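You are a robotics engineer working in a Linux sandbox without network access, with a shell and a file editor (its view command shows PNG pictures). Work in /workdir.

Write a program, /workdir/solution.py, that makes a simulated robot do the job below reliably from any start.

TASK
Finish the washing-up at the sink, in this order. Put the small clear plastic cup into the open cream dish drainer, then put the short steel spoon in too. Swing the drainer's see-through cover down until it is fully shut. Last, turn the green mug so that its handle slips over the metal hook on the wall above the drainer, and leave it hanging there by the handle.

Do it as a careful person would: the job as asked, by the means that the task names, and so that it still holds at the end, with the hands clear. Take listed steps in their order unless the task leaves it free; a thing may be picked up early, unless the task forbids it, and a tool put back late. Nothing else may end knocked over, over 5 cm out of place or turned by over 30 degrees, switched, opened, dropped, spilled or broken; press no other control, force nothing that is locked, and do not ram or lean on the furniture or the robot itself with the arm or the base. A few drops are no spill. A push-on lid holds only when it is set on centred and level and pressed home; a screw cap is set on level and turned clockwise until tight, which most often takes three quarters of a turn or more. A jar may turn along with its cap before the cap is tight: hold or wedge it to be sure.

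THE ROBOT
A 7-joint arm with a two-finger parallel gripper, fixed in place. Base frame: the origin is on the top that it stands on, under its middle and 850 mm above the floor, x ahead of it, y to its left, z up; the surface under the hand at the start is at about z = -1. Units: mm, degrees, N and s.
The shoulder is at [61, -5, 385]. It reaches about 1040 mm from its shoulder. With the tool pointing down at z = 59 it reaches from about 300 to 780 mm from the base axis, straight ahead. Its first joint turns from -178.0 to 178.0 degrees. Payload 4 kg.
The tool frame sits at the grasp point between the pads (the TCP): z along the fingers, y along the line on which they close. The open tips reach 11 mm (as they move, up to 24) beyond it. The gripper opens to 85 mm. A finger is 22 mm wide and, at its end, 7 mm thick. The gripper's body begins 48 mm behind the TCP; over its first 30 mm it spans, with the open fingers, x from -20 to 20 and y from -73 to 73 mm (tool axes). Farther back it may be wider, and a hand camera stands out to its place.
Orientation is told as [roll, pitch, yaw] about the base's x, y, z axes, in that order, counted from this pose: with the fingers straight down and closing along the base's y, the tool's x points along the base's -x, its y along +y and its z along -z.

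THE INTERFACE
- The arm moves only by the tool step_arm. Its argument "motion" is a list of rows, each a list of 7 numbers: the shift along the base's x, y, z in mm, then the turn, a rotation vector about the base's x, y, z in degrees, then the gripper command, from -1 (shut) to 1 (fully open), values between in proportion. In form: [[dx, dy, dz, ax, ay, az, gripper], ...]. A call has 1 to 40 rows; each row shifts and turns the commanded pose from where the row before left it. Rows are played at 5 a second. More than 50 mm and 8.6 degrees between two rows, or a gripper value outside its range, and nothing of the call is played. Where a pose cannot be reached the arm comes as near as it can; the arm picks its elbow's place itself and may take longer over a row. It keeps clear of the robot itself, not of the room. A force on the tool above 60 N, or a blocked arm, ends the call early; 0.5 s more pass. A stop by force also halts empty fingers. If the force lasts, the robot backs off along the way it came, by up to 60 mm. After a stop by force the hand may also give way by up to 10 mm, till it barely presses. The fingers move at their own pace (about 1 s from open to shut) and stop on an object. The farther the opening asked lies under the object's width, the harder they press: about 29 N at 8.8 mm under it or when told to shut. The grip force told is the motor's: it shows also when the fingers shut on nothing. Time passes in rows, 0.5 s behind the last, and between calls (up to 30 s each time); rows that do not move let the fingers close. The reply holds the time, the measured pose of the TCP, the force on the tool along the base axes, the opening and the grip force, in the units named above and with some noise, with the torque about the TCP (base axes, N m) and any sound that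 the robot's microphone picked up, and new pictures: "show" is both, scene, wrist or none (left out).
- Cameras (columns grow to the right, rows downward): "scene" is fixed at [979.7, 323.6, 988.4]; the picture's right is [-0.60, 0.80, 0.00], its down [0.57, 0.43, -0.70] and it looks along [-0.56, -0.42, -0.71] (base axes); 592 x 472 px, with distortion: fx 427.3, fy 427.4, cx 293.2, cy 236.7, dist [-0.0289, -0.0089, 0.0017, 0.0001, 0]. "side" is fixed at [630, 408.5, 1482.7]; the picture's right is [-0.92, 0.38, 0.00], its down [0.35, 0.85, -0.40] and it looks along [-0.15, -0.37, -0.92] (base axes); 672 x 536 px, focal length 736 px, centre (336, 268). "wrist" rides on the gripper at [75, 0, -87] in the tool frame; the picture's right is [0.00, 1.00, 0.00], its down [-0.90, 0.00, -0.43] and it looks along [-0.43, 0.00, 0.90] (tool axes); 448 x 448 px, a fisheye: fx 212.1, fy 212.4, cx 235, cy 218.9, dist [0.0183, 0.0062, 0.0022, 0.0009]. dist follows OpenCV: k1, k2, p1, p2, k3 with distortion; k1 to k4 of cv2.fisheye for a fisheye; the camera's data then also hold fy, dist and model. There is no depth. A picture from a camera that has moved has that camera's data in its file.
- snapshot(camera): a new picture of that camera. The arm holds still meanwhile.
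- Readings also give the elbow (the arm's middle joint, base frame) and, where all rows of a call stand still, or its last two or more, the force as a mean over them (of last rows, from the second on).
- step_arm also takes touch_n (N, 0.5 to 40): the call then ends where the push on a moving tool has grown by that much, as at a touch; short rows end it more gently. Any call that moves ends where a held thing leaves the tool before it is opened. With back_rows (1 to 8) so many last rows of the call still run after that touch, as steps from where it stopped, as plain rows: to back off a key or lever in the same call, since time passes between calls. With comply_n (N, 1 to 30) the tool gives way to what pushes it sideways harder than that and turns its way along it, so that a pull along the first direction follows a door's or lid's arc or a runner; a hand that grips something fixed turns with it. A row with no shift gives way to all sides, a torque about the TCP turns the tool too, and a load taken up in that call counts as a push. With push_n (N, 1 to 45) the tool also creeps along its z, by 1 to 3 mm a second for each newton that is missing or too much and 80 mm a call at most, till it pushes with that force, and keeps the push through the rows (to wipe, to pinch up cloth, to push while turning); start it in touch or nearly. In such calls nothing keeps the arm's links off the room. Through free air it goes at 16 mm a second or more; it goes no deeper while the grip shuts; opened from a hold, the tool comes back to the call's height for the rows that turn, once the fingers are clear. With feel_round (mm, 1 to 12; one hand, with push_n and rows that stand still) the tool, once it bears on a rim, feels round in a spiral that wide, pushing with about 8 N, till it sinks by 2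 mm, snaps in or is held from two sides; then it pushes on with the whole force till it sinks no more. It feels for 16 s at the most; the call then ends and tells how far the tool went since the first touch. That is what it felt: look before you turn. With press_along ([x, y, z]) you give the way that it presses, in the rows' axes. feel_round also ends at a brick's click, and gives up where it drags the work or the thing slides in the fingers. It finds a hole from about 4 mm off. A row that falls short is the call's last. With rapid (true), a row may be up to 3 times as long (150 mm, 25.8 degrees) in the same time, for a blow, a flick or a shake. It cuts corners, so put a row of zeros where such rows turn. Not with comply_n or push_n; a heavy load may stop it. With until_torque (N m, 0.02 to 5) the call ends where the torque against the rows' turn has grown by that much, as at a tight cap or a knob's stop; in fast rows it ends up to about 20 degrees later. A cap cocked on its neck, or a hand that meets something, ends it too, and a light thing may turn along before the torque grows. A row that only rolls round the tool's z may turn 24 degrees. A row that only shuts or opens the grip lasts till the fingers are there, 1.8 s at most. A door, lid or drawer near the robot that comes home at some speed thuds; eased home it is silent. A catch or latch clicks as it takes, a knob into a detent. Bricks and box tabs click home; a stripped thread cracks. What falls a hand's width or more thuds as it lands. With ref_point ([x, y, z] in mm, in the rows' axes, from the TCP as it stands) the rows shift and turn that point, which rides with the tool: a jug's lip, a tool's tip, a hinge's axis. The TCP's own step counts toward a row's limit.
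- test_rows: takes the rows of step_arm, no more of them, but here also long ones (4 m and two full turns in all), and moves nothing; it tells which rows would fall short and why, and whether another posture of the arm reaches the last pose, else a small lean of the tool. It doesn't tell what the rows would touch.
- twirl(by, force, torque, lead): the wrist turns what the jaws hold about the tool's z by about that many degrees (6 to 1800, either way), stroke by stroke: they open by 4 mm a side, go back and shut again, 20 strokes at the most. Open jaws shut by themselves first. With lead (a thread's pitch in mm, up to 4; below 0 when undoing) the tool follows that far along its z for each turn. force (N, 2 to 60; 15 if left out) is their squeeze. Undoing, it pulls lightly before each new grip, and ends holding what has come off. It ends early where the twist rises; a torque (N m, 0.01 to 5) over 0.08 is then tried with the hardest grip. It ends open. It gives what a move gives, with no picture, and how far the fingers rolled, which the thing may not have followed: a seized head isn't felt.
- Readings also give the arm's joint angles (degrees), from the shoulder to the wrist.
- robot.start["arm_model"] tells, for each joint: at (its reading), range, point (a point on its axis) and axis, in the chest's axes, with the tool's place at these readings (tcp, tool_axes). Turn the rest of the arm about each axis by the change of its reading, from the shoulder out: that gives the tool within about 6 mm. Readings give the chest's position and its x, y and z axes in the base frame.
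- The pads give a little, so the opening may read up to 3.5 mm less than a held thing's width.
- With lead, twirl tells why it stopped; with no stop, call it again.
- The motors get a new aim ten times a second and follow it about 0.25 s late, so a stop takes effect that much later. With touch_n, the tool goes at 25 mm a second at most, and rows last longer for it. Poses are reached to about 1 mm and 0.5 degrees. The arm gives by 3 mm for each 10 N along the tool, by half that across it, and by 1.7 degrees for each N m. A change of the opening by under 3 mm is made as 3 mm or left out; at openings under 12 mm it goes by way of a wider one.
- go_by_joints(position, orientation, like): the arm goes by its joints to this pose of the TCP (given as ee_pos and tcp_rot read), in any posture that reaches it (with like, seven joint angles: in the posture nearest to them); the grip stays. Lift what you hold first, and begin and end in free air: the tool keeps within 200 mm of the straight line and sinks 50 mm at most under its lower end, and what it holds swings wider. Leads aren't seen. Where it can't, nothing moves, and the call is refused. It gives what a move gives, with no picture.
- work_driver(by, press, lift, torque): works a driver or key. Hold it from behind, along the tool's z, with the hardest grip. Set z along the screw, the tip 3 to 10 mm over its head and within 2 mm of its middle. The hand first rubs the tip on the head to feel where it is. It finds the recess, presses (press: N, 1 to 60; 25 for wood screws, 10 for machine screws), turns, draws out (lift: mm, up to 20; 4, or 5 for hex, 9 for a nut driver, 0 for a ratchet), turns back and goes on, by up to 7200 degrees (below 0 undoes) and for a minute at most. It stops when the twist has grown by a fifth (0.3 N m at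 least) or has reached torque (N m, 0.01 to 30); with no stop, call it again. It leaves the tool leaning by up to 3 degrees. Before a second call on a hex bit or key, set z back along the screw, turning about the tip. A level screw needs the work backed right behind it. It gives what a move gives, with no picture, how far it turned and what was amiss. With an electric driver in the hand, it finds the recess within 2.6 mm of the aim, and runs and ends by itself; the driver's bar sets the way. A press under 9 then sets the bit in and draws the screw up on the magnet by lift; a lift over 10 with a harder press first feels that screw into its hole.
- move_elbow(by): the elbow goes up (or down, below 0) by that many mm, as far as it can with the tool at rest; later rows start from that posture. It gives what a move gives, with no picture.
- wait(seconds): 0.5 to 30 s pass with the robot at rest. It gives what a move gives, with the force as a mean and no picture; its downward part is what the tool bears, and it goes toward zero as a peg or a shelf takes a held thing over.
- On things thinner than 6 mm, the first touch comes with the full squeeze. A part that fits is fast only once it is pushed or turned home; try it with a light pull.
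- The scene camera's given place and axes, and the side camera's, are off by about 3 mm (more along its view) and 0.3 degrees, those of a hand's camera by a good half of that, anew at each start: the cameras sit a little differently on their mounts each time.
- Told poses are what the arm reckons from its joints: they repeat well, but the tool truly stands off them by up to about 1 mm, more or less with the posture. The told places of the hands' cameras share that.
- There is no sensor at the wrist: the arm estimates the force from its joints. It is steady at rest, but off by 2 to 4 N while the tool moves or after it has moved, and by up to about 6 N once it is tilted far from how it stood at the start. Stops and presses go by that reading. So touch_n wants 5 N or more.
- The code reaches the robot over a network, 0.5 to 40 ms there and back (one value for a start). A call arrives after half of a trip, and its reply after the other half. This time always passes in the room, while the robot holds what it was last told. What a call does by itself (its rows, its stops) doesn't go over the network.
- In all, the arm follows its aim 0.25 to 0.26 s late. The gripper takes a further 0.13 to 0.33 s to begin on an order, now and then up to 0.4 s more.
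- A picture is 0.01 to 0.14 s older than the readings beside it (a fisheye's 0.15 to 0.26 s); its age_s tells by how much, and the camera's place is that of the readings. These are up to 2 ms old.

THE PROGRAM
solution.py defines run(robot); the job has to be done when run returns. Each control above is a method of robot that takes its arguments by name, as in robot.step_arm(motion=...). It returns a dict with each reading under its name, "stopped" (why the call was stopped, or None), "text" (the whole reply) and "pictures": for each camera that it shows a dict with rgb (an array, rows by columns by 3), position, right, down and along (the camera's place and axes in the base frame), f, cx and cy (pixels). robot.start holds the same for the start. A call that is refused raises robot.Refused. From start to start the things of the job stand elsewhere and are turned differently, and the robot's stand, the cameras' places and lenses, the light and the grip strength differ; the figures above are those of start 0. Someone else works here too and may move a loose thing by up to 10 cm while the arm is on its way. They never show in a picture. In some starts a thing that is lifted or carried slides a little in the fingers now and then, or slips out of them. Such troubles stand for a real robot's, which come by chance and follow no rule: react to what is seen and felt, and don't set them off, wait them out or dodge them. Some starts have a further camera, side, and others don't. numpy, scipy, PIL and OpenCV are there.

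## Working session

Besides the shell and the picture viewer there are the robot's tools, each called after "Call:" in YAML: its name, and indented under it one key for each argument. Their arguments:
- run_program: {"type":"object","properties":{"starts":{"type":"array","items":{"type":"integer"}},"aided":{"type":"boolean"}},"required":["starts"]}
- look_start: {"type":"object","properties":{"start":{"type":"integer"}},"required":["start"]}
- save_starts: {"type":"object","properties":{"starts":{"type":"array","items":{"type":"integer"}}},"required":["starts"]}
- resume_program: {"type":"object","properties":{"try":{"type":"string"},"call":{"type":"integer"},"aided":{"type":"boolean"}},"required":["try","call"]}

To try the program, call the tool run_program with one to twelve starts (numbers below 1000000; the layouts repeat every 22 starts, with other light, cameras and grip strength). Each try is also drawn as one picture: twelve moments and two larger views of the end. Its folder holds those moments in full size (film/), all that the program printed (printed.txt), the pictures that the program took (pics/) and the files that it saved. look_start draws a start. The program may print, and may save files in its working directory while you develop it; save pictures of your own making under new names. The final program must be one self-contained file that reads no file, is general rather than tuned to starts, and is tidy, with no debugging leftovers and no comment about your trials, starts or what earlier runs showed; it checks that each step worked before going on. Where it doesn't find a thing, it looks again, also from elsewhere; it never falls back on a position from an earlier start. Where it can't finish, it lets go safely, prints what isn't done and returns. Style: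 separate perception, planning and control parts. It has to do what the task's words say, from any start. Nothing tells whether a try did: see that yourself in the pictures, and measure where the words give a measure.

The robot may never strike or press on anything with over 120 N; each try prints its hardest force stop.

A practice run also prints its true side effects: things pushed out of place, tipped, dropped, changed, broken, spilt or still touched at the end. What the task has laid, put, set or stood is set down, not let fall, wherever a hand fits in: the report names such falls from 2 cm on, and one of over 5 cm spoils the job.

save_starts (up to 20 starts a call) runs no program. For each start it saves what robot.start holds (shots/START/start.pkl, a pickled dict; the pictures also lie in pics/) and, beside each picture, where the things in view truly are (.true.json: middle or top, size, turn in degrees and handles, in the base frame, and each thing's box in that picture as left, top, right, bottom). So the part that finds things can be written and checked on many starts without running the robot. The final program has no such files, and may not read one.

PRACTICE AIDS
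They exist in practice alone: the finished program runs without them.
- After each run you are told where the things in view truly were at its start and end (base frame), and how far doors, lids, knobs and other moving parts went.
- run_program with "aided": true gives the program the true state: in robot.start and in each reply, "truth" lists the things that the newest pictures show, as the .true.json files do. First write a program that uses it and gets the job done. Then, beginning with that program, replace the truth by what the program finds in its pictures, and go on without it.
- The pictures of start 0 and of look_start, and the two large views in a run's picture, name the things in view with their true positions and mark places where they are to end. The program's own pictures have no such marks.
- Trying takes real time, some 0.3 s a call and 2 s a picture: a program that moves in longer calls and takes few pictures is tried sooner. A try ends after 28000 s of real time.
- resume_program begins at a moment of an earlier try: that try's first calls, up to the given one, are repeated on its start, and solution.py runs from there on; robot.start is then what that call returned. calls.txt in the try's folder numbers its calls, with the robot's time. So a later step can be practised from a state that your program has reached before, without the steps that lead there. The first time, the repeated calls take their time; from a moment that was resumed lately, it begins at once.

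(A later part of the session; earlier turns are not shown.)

View /workdir/view/m_scene_0.png

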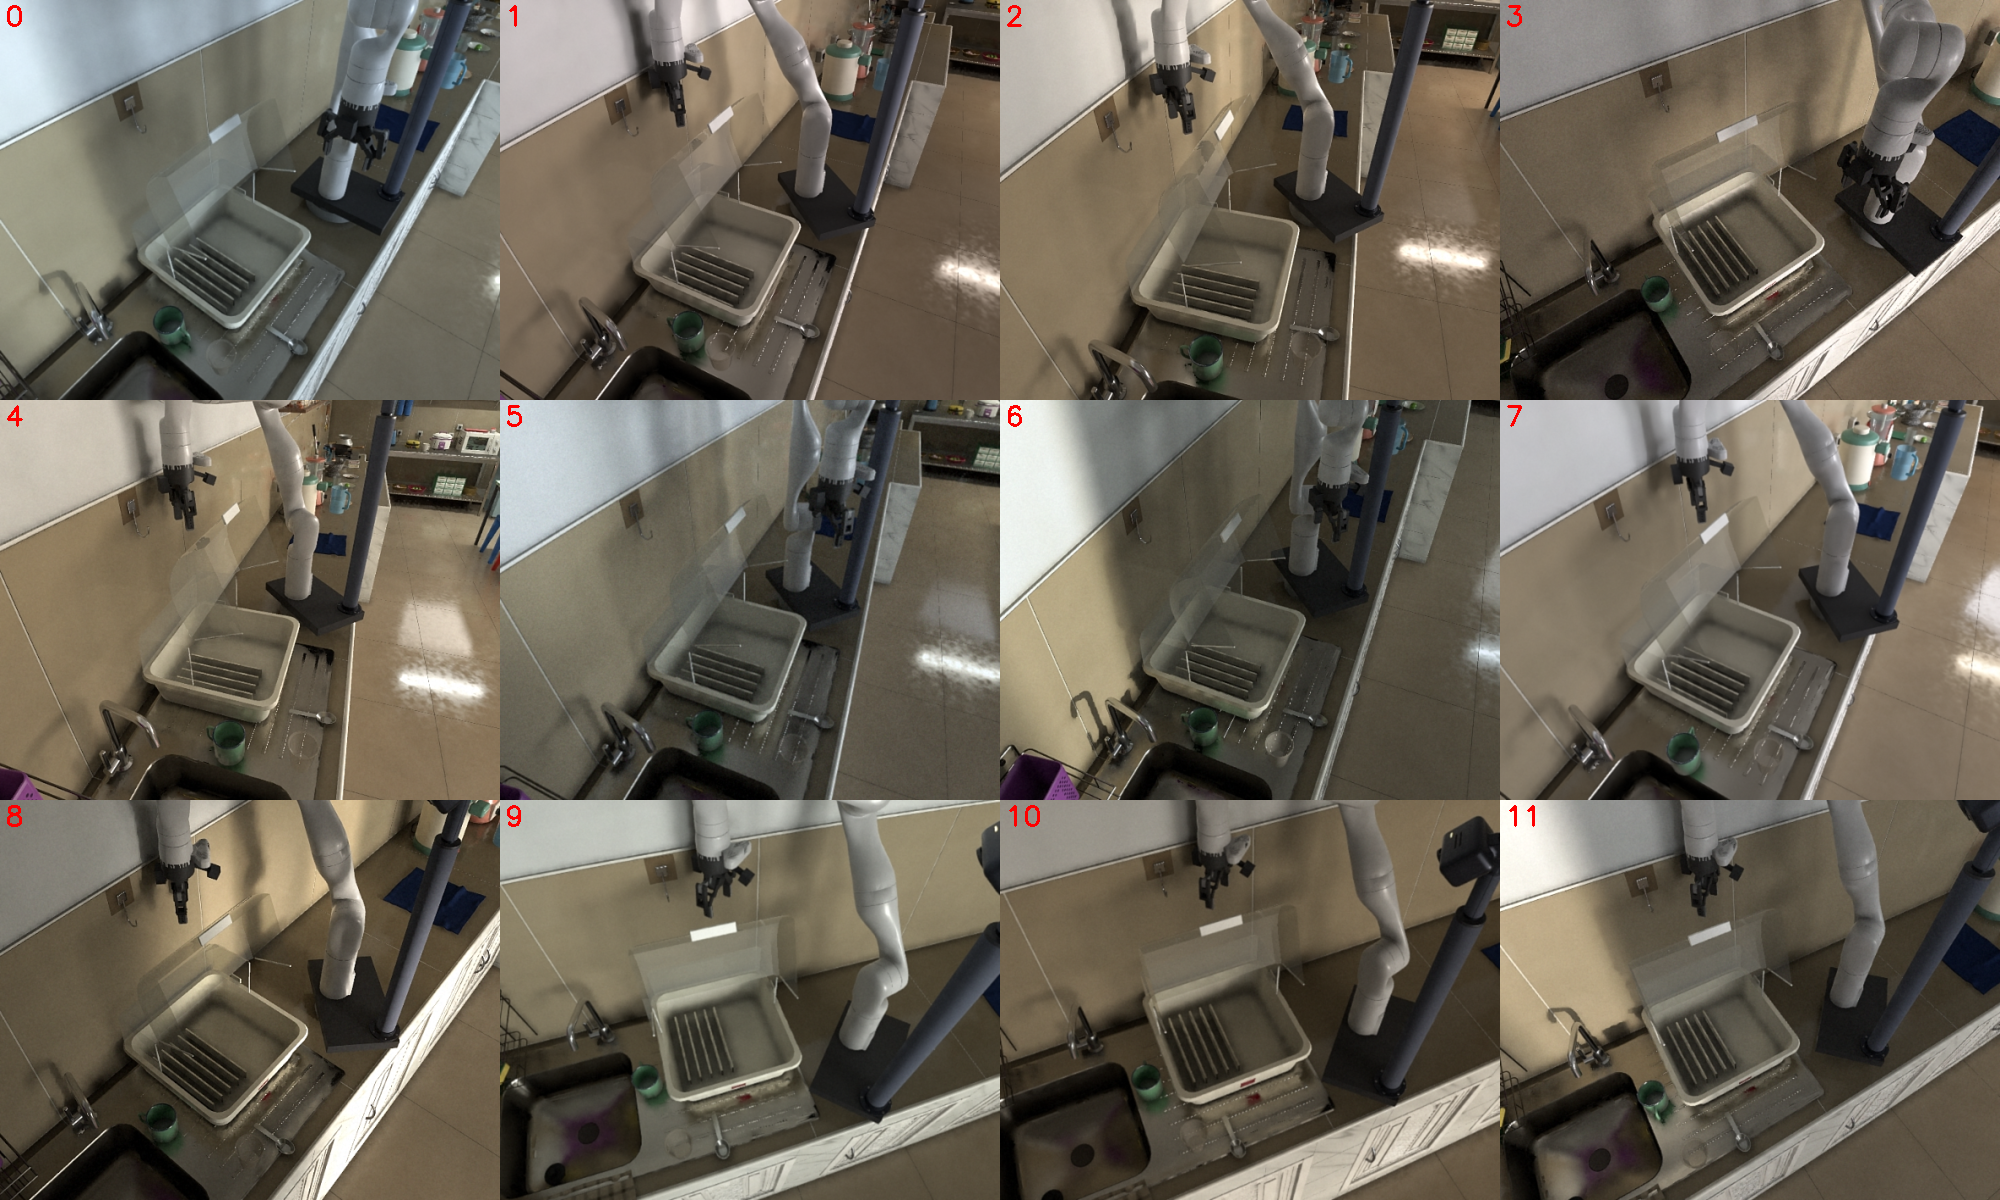

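View /workdir/view/m_scene_1.png

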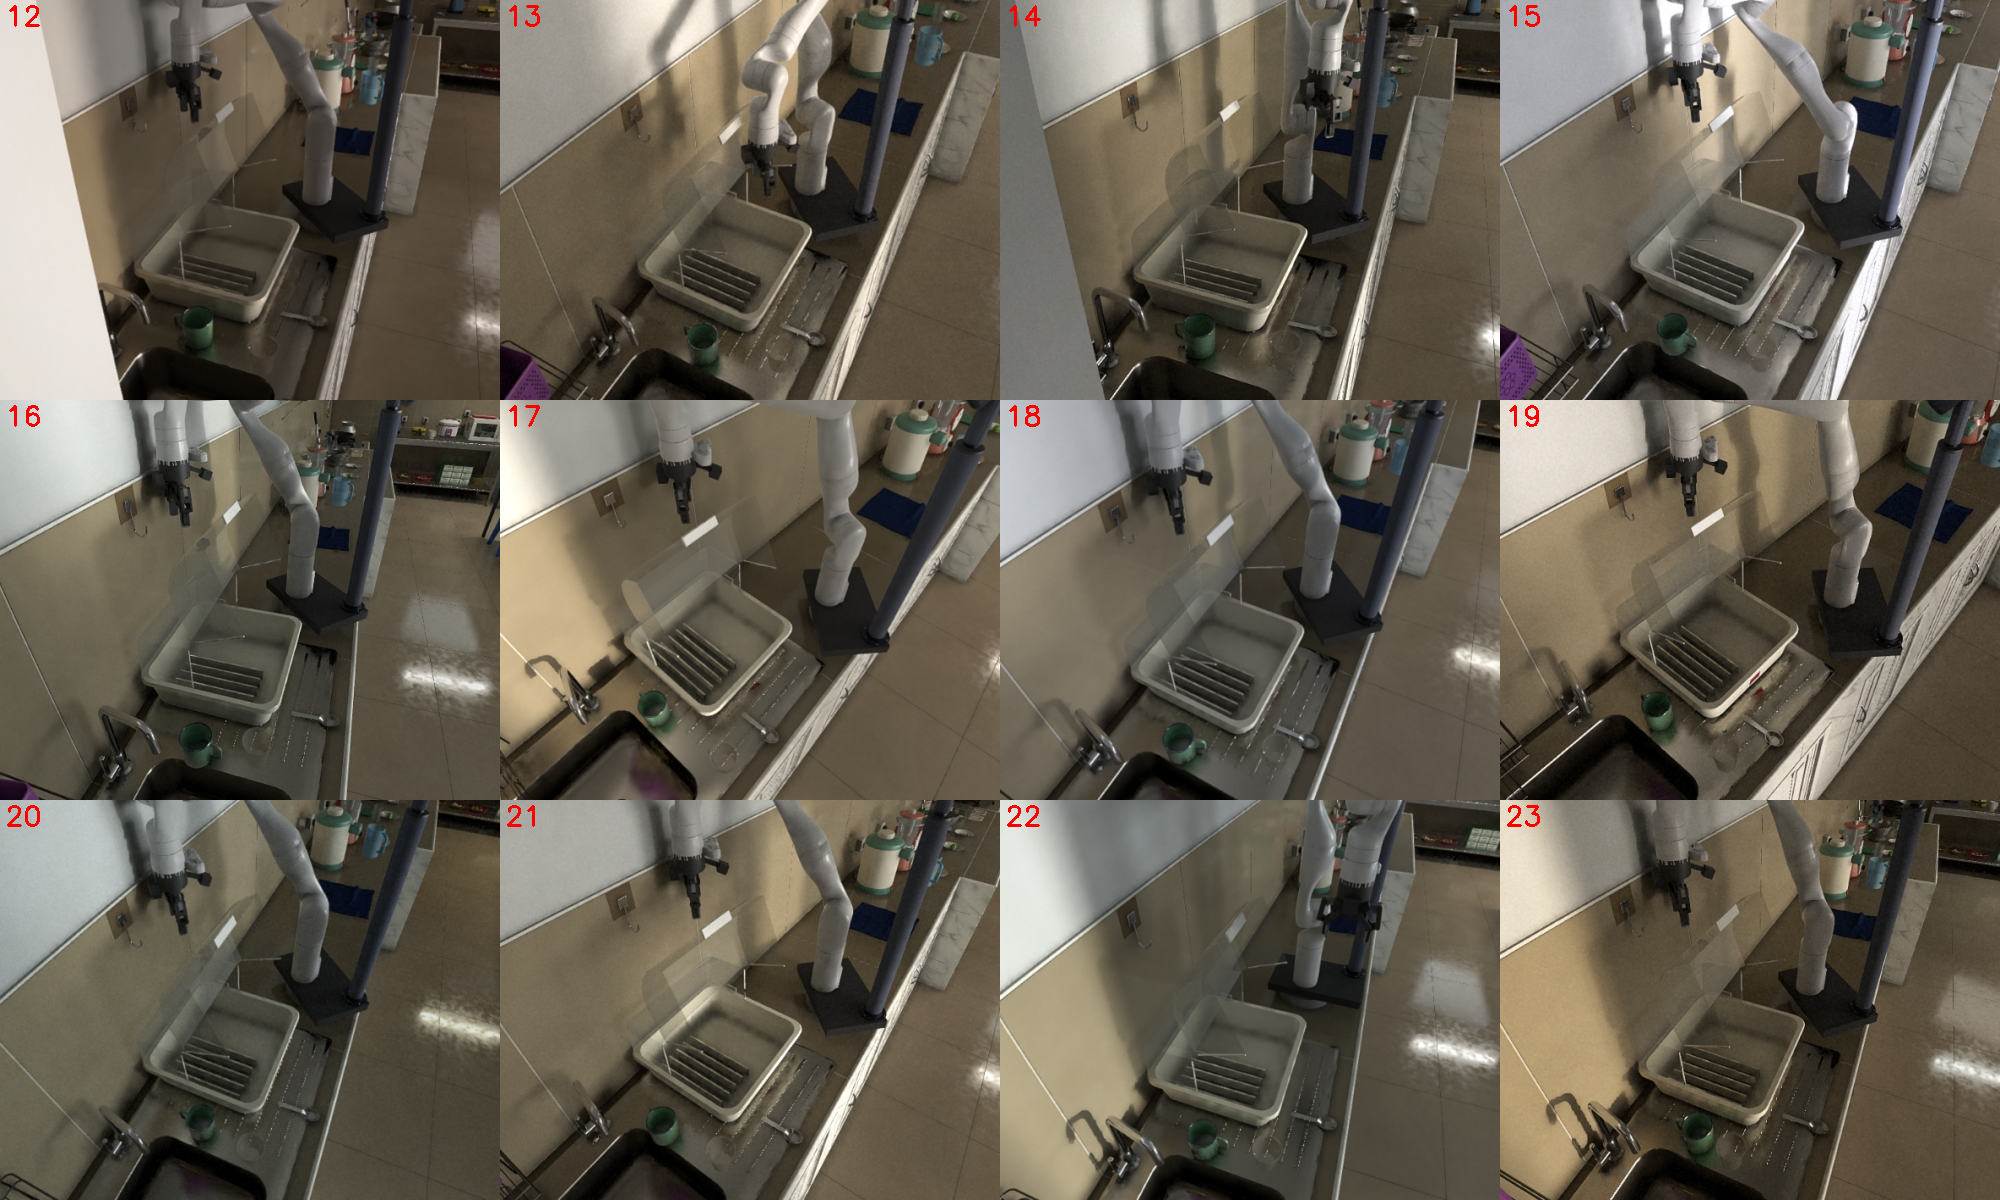

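View /workdir/view/m_side_0.png

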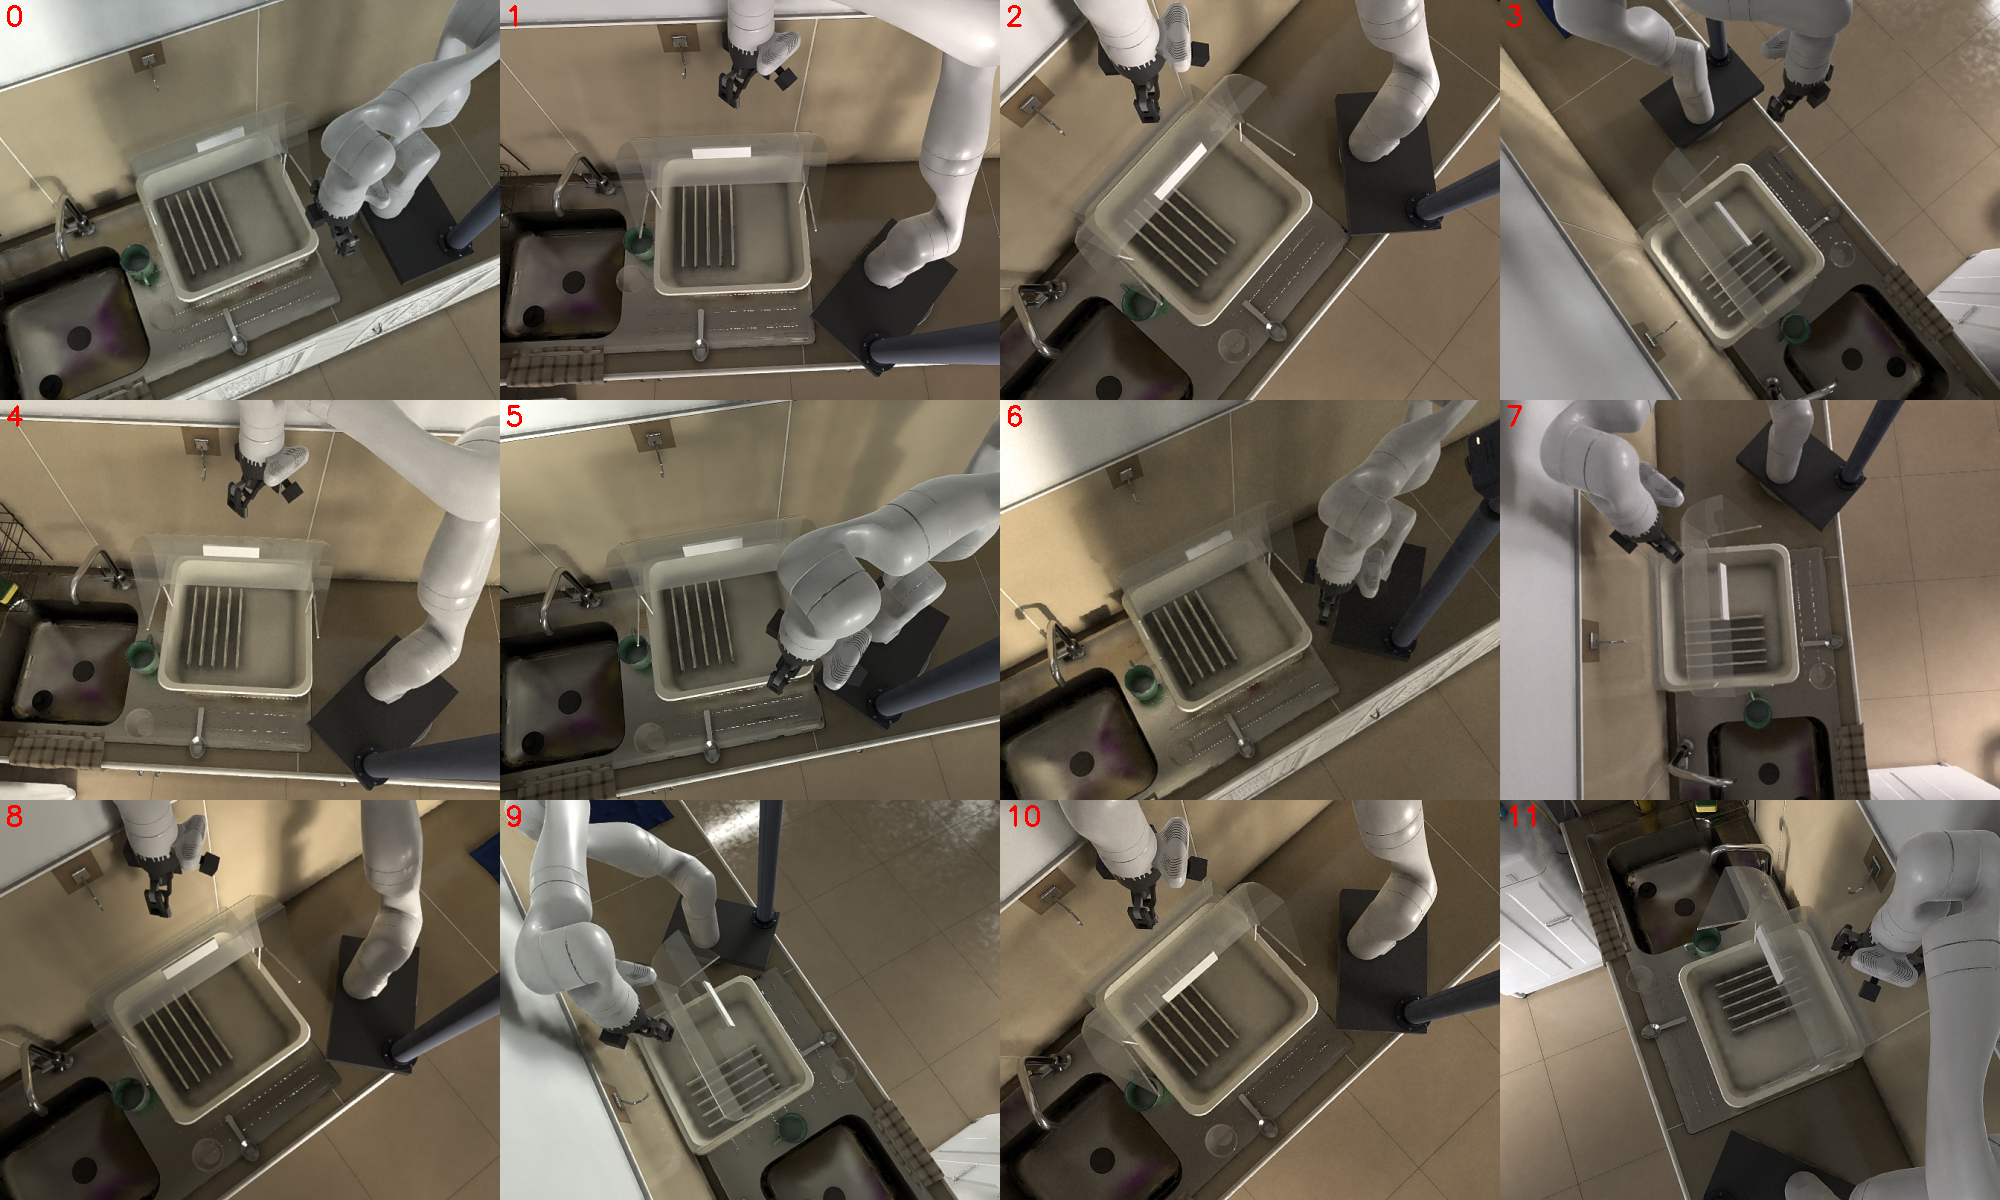

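```bash
cd /workdir && cat > util.py <<'E'
import pickle,json,numpy as np,cv2
def load(i):
    s=pickle.load(open(f'/workdir/shots/{i}/start.pkl','rb'))
    T={}
    for c in s['pictures']:
        for t in json.load(open(f'/workdir/shots/{i}/pics/000_{c}.true.json'))['things']: T[t['name']]=t
    return s,T
def frame(T):
    c=T['drainer cover']; a=np.array(c['axis'],float); a/=np.linalg.norm(a)
    R=np.array([a,[-a[1],a[0],0],[0,0,1]]).T
    o=np.array([c['pivot'][0],c['pivot'][1],0.])
    return o,R
E
python3 -c "
from util import *
for i in range(22):
    s,T=load(i); o,R=frame(T); yaw=np.degrees(np.arctan2(R[1,0],R[0,0]))
    f=lambda p:np.round(R.T@(np.array(p)-o)).astype(int).tolist()
    print(i,'yaw',round(yaw),'base',f([0,0,0])[:2],'sh',f([60,0,0])[:2],'ee',f(s['ee_pos']),'cup',f(T['clear plastic cup']['centre'])[:2],'mug',f(T['enamel mug']['centre'])[:2],round((T['enamel mug']['yaw']-yaw+180)%360-180),'spoon',f(T['short steel spoon']['centre'])[:2],round(T['short steel spoon']['yaw']-yaw),'hook',f(T['drainer wall hook']['top']), 'cam',f(s['pictures']['scene']['position']))
"
```

```text
0 yaw 0 base [-478, 168] sh [-418, 168] ee [-132, 287, 489] cup [251, 219] mug [265, 63] 95 spoon [92, 311] 0 hook [72, -150, 486] cam [502, 492, 988]
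1 yaw 45 base [-428, 218] sh [-385, 176] ee [-56, -112, 490] cup [267, 173] mug [252, 53] -90 spoon [93, 312] 0 hook [72, -150, 486] cam [628, 419, 921]
2 yaw 45 base [-428, 268] sh [-385, 226] ee [-78, -86, 489] cup [178, 296] mug [252, 53] -90 spoon [92, 311] 0 hook [72, -150, 486] cam [670, 272, 920]
3 yaw 0 base [-478, 218] sh [-418, 218] ee [-122, 313, 489] cup [206, 279] mug [284, 21] -87 spoon [92, 311] 0 hook [72, -150, 486] cam [320, 554, 1056]
4 yaw 45 base [-428, 218] sh [-385, 176] ee [-45, -98, 489] cup [239, 307] mug [261, 111] -103 spoon [93, 312] 0 hook [72, -150, 486] cam [749, 318, 819]
5 yaw 45 base [-428, 168] sh [-385, 125] ee [-104, 250, 489] cup [233, 298] mug [252, 52] -90 spoon [92, 311] 0 hook [72, -150, 486] cam [667, 346, 903]
6 yaw 45 base [-478, 168] sh [-436, 126] ee [-154, 252, 489] cup [242, 286] mug [252, 53] -90 spoon [92, 311] 0 hook [72, -150, 486] cam [852, 451, 1195]
7 yaw 45 base [-478, 269] sh [-436, 226] ee [-118, -75, 490] cup [189, 295] mug [267, 98] -164 spoon [93, 312] 0 hook [71, -149, 486] cam [568, 438, 972]
8 yaw 45 base [-428, 218] sh [-385, 176] ee [-49, -103, 490] cup [180, 303] mug [269, 56] -66 spoon [93, 312] 0 hook [72, -150, 486] cam [602, 646, 1303]
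9 yaw 45 base [-428, 218] sh [-385, 176] ee [-46, -99, 490] cup [201, 320] mug [263, 89] -80 spoon [93, 312] 0 hook [72, -150, 486] cam [101, 611, 1070]
10 yaw 45 base [-428, 218] sh [-385, 176] ee [-49, -103, 490] cup [190, 293] mug [257, 71] -101 spoon [93, 312] 0 hook [72, -150, 486] cam [254, 811, 1336]
11 yaw 45 base [-478, 168] sh [-436, 126] ee [-68, -110, 489] cup [226, 325] mug [269, 127] 81 spoon [92, 311] 0 hook [72, -150, 486] cam [212, 585, 1069]
12 yaw 45 base [-428, 268] sh [-385, 226] ee [-79, -87, 490] cup [282, 257] mug [252, 53] -90 spoon [92, 311] 0 hook [72, -150, 486] cam [1023, 493, 979]
13 yaw 45 base [-428, 168] sh [-385, 125] ee [-77, 98, 340] cup [200, 295] mug [261, 88] -101 spoon [92, 311] 0 hook [72, -150, 486] cam [827, 533, 1188]
14 yaw 45 base [-428, 168] sh [-385, 125] ee [-103, 248, 490] cup [223, 281] mug [252, 52] -90 spoon [92, 311] 0 hook [72, -150, 486] cam [1021, 492, 961]
15 yaw 45 base [-428, 268] sh [-385, 226] ee [-78, -85, 489] cup [229, 281] mug [283, 69] 95 spoon [92, 311] 0 hook [72, -150, 486] cam [862, 588, 1129]
16 yaw 45 base [-428, 218] sh [-385, 176] ee [-55, -111, 490] cup [252, 192] mug [285, 60] 85 spoon [93, 312] 0 hook [72, -150, 486] cam [743, 310, 840]
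17 yaw 45 base [-428, 268] sh [-385, 226] ee [-77, -85, 490] cup [230, 306] mug [261, 40] -92 spoon [92, 311] 0 hook [72, -150, 486] cam [390, 519, 1039]
18 yaw 45 base [-428, 218] sh [-385, 176] ee [-49, -104, 490] cup [178, 294] mug [263, 74] 113 spoon [93, 312] 0 hook [72, -150, 486] cam [565, 412, 986]
19 yaw 45 base [-428, 268] sh [-385, 226] ee [-77, -85, 489] cup [225, 297] mug [252, 53] -90 spoon [92, 311] 0 hook [72, -150, 486] cam [623, 711, 1241]
20 yaw 45 base [-428, 218] sh [-385, 176] ee [-53, -107, 490] cup [270, 231] mug [252, 53] -90 spoon [93, 312] 0 hook [72, -150, 486] cam [561, 339, 1018]
21 yaw 45 base [-478, 218] sh [-436, 175] ee [-99, -103, 489] cup [258, 228] mug [281, 32] -104 spoon [92, 311] 0 hook [72, -150, 486] cam [526, 494, 976]
```

```bash
cd /workdir && python3 -c "
import cv2,numpy as np
a=cv2.imread('shots/4/pics/000_scene.png')[90:440,110:420]; a=cv2.resize(a,None,fx=3,fy=3,interpolation=cv2.INTER_CUBIC)
b=cv2.imread('shots/15/pics/000_scene.png')[90:440,110:420]; b=cv2.resize(b,None,fx=3,fy=3,interpolation=cv2.INTER_CUBIC)
cv2.imwrite('view/a.png',np.hstack([a,b]))"
```

```text
(no output)
```

View /workdir/view/a.png

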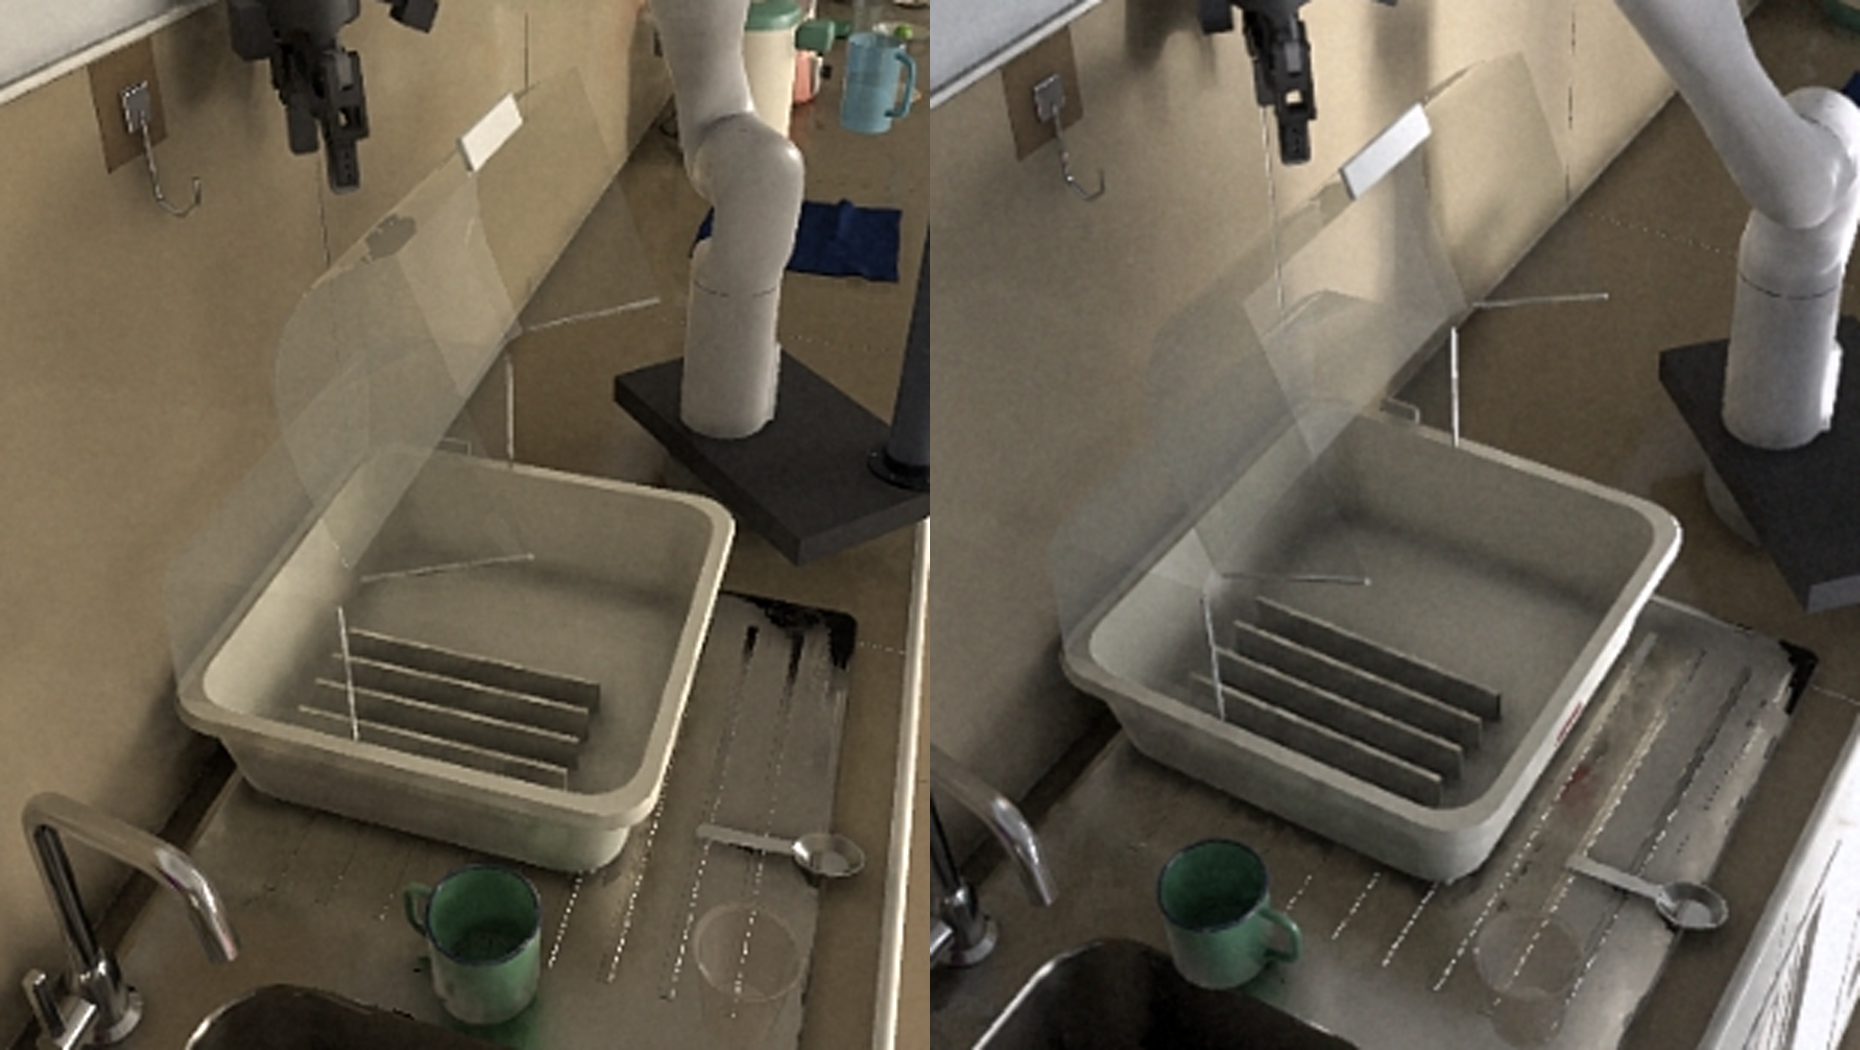

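```bash
mkdir -p /workdir/dev && cd /workdir && cat > dev/base.py <<'E'
import numpy as np, pickle, time
from scipy.spatial.transform import Rotation as Rot
R0=np.diag([-1.,1.,-1.])
def unit(v): v=np.asarray(v,float); return v/np.linalg.norm(v)
def rot(axis,deg): return Rot.from_rotvec(unit(axis)*np.radians(deg)).as_matrix()
def rpy2R(r): return Rot.from_euler('xyz',r,degrees=True).as_matrix()@R0
def R2rpy(R): return Rot.from_matrix(R@R0).as_euler('xyz',degrees=True)
def toolR(z,x):
    z=unit(z); x=unit(np.asarray(x,float)-z*np.dot(x,z)); return np.array([x,np.cross(z,x),z]).T
CAMP=np.array([75.,0,-87]); CAMA=unit([-0.4304,0,0.9027])
class Arm:
    def __init__(s,robot):
        s.r=robot; s.last=robot.start; s.g=1.0; s.log=[]
    @property
    def p(s): return np.array(s.last['ee_pos'],float)
    @property
    def R(s): return rpy2R(s.last['tcp_rot'])
    def rows(s,way,step=40,turn=7):
        p,R=s.p,s.R; out=[]
        for P,Q in way:
            d=np.asarray(P)-p; w=Rot.from_matrix(Q@R.T).as_rotvec(degrees=True)
            n=max(1,int(np.ceil(max(np.linalg.norm(d)/step,np.linalg.norm(w)/turn))))
            out+= [[*(d/n),*(w/n),s.g]]*n; p,R=np.asarray(P,float),Q
        return [[float(x) for x in r] for r in out]
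    def play(s,rows,**kw):
        for i in range(0,len(rows),40):
            s.last=s.r.step_arm(motion=rows[i:i+40],**kw)
            if s.last['stopped']: print('STOP',s.last['text']); break
        return s.last
    def move(s,P,Q=None,step=40,turn=7,**kw):
        Q=s.R if Q is None else Q
        s.play(s.rows([(P,Q)],step,turn),**kw)
        print('move err',np.round(s.p-P,1),round(np.degrees(Rot.from_matrix(s.R@Q.T).magnitude()),1),'q',s.last['joint angles'],'el',s.last['elbow'],'t',s.last['time_s'])
        return s.last
    def snap(s,cam='wrist',tag=''):
        r=s.r.snapshot(camera=cam); pic=r['pictures'][cam]
        s.log.append(dict(tag=tag,cam=cam,pic=pic,ee=s.last['ee_pos'],rot=s.last['tcp_rot'],q=s.last['joint angles'],truth=r.get('truth')))
        return pic
    def save(s,name='log.pkl'): pickle.dump(s.log,open(name,'wb'))
def truthframe(robot):
    T={t['name']:t for t in robot.start['truth']}
    c=T['drainer cover']; a=unit(c['axis'])
    return np.array([c['pivot'][0],c['pivot'][1],0.]),np.array([a,[-a[1],a[0],0],[0,0,1]]).T,T
def lookpose(eye,target,camside):
    """tool pose with the camera at eye looking at target; camside ~ direction of tool x"""
    a=unit(np.asarray(target,float)-eye); up=unit(np.asarray(camside,float)-a*np.dot(camside,a))
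    C=np.array([up,np.cross(a,up),a]).T
    upt=unit([0.9027,0,0.4304]); Ct=np.array([upt,np.cross(CAMA,upt),CAMA]).T
    R=C@Ct.T
    return np.asarray(eye)-R@CAMP,R
E
cat > dev/e1.py <<'E'
def run(robot):
    print(robot.start.keys()); print(robot.start['truth'])
    A=Arm(robot); o,D,T=truthframe(robot)
    W=lambda p:o+D@np.array(p,float); V=lambda v:D@np.array(v,float)
    def test(P,Q):
        r=robot.test_rows(motion=A.rows([(P,Q)],400,80)); print('TEST',r['text'] if 'text' in r else r); return r
    # above the drain board, camera on the outer (+v) side
    Q=toolR([0,0,-1],V([0,1,0]))
    P=W([-50,300,420]); r=test(P,Q); print(r.keys())
    A.move(P,Q); print(A.last['text']); A.snap(tag='front'); 
    for eye,tg in [([60,400,330],[60,200,50]),([200,380,300],[220,200,40]),([230,330,230],[240,120,40]),([230,230,260],[260,70,40])]:
        P,Q=lookpose(W(eye),W(tg),V([0,0.3,1]) if 0 else V([0,1,-0.2]))
        Q=toolR([0,0,-1],V([0,1,0])); P=W(eye)-Q@CAMP
        test(P,Q); A.move(P,Q); A.snap(tag='low')
    A.snap('scene'); A.snap('side')
    A.save()
E
cat dev/base.py dev/e1.py > solution.py
```

```text
(no output)
```

Call:
run_program:
  starts: [0]
  aided: true

```text
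start 0: the program ran to its end; ended at 10 s after 17 calls; force stops 0; side effects: none; picture: runs/003_start0/film.png
truly, at the start (base frame, mm): clear plastic cup middle [729.0, 51.0, 44.0], turned -93.0 degrees; dish drainer top [388.0, -88.0, 18.0], turned -90.0 degrees; short steel spoon middle [570.0, 143.0, 7.0], turned 0.0 degrees; drainer cover middle [478.0, -163.0, 421.0], turned to 112.0 degrees (shut 0.0, open 112.0); enamel mug middle [743.0, -105.0, 42.0], turned 95.0 degrees; drainer wall hook top [550.0, -318.0, 486.0], turned -180.0 degrees
truly, at the end (base frame, mm): clear plastic cup middle [729.0, 51.0, 44.0], turned -93.0 degrees; dish drainer top [388.0, -88.0, 18.0], turned -90.0 degrees; short steel spoon middle [570.0, 143.0, 7.0], turned 0.0 degrees; drainer cover middle [478.0, -163.0, 421.0], turned to 112.0 degrees (shut 0.0, open 112.0); enamel mug middle [743.0, -105.0, 42.0], turned 95.0 degrees; drainer wall hook top [550.0, -318.0, 486.0], turned -180.0 degrees; covered dish drainer middle [478.0, -138.0, 140.0], turned -90.0 degrees; kitchen tap lever middle [886.0, -288.0, 53.0], turned to 0.0 degrees (shut 0.0, open 80.0); grey sink rag middle [944.0, 226.0, -20.0], its own corners [[824.0, 247.0, -80.0], [826.0, 160.0, 2.0], [1063.0, 164.0, 2.0], [1058.0, 247.0, -83.0]], 57% lying open
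truly, parts that move: drainer cover turns from 0 (shut) to 112 (open) degrees: 112 at the start, 112 to 112 on the way, 112 at the end; kitchen tap lever turns from 0 (shut) to 80 (open) degrees: 0 at the start, 0 to 0 on the way, 0 at the end
dict_keys(['stopped', 'text', 'time_s', 'ee_pos', 'tcp_rot', 'wrist_force', 'wrist_torque', 'gripper_width', 'grasp_force', 'joint angles', 'elbow', 'chest position', 'chest axes', 'truth', 'pictures', 'arm_model'])
[{'name': 'clear plastic cup', 'centre': [729.0, 51.0, 44.0], 'size': [76.0, 74.0, 81.0], 'yaw': -93.0, 'tilt': 0, 'foot_top_z': [3.0, 84.0]}, {'name': 'dish drainer', 'top': [388.0, -88.0, 18.0], 'size': [180.0, 130.0], 'yaw': -90.0}, {'name': 'short steel spoon', 'centre': [570.0, 143.0, 7.0], 'size': [40.0, 127.0, 11.0], 'yaw': 0.0, 'tilt': 4, 'foot_top_z': [-3.0, 17.0]}, {'name': 'drainer cover', 'centre': [478.0, -163.0, 421.0], 'handles': [[478.0, -118.0, 545.0]], 'moves': 'turns', 'axis': [1.0, 0.0, 0.0], 'pivot': [478.0, -168.0, 279.0], 'now': 112.0, 'shut_open': [0.0, 112.0]}, {'name': 'enamel mug', 'centre': [743.0, -105.0, 42.0], 'size': [111.0, 80.0, 78.0], 'yaw': 95.0, 'tilt': 0, 'foot_top_z': [3.0, 81.0]}, {'name': 'drainer wall hook', 'top': [550.0, -318.0, 486.0], 'size': [8.0, 28.0], 'yaw': -180.0}]
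TEST every row is in reach
dict_keys(['stopped', 'text', 'every row is in reach', 'truth', 'pictures'])
move err [1.  0.4 0.4] 0.4 q [15.1, 12.1, -5.4, 90.2, 0.9, 78.1, 69.3] el [146.0, 18.1, 796.2] t 3.2
time_s: 3.2
ee_pos: [429.0, 132.4, 420.4]
tcp_rot: [-0.4, 0.1, -90.1]
wrist_force: [-1.9, 1.0, -0.4]
wrist_torque: [-0.16, -0.23, 0.05]
gripper_width: 85.1
grasp_force: 0.0
joint angles: [15.1, 12.1, -5.4, 90.2, 0.9, 78.1, 69.3]
elbow: [146.0, 18.1, 796.2]
joints allow a turn about the tool's z of: [250.0, -110.0]
chest position: [-0.1, -0.1, 384.9]
chest axes: [[1.0, 0.0, 0.0], [0.0, 1.0, 0.0], [0.0, 0.0, 1.0]]
TEST every row is in reach
move err [-0.4  0.1  1. ] 0.2 q [15.1, 35.2, -4.9, 88.9, 3.5, 55.8, 69.0] el [294.9, 58.0, 729.1] t 5.7
TEST every row is in reach
move err [-0.5 -0.5 -1.7] 0.1 q [11.0, 53.9, -3.3, 57.1, 2.9, 69.2, 76.1] el [395.1, 59.0, 633.1] t 7.1
TEST every row is in reach
move err [0.2 0.2 0.6] 0.1 q [6.2, 61.4, -3.5, 53.8, 3.4, 64.7, 80.7] el [427.8, 34.1, 586.1] t 8.2
TEST every row is in reach
move err [ 0.3  1.1 -0.2] 0.2 q [-2.9, 58.6, -4.4, 54.5, 4.2, 66.9, 89.0] el [417.8, -23.0, 605.2] t 10.2
```

```bash
cd /workdir && ls -R runs/003_start0 | head -60; cat runs/003_start0/calls.txt | cut -c1-150; python3 -c "
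import cv2,numpy as np,pickle
L=pickle.load(open('runs/003_start0/log.pkl','rb'))
ims=[cv2.resize(l['pic']['rgb'][...,::-1],None,fx=2,fy=2,interpolation=cv2.INTER_CUBIC) for l in L if l['cam']=='wrist']
cv2.imwrite('view/a.png',np.vstack([np.hstack(ims[0:2]),np.hstack(ims[3:5])]))"
```

```text
runs/003_start0:
calls.txt
film
film.png
log.pkl
pics
printed.txt
solution.py

runs/003_start0/film:
00_0s.png
01_0s.png
02_6s.png
03_6s.png
04_6s.png
05_6s.png
06_10s.png
07_10s.png
08_10s.png
09_10s.png
10_10s.png
11_10s.png

runs/003_start0/pics:
000_scene.json
000_scene.png
000_side.json
000_side.png
000_wrist.json
000_wrist.png
003_wrist.json
003_wrist.png
007_wrist.json
007_wrist.png
010_wrist.json
010_wrist.png
013_wrist.json
013_wrist.png
016_wrist.json
016_wrist.png
017_scene.json
017_scene.png
018_side.json
018_side.png
1 0.0 s test_rows
2 3.2 s step_arm
3 3.2 s snapshot
4 3.2 s test_rows
5 5.7 s step_arm
6 5.7 s snapshot
7 5.7 s test_rows
8 7.1 s step_arm
9 7.1 s snapshot
10 7.1 s test_rows
11 8.2 s step_arm
12 8.3 s snapshot
13 8.3 s test_rows
14 10.2 s step_arm
15 10.2 s snapshot
16 10.2 s snapshot
17 10.2 s snapshot
```

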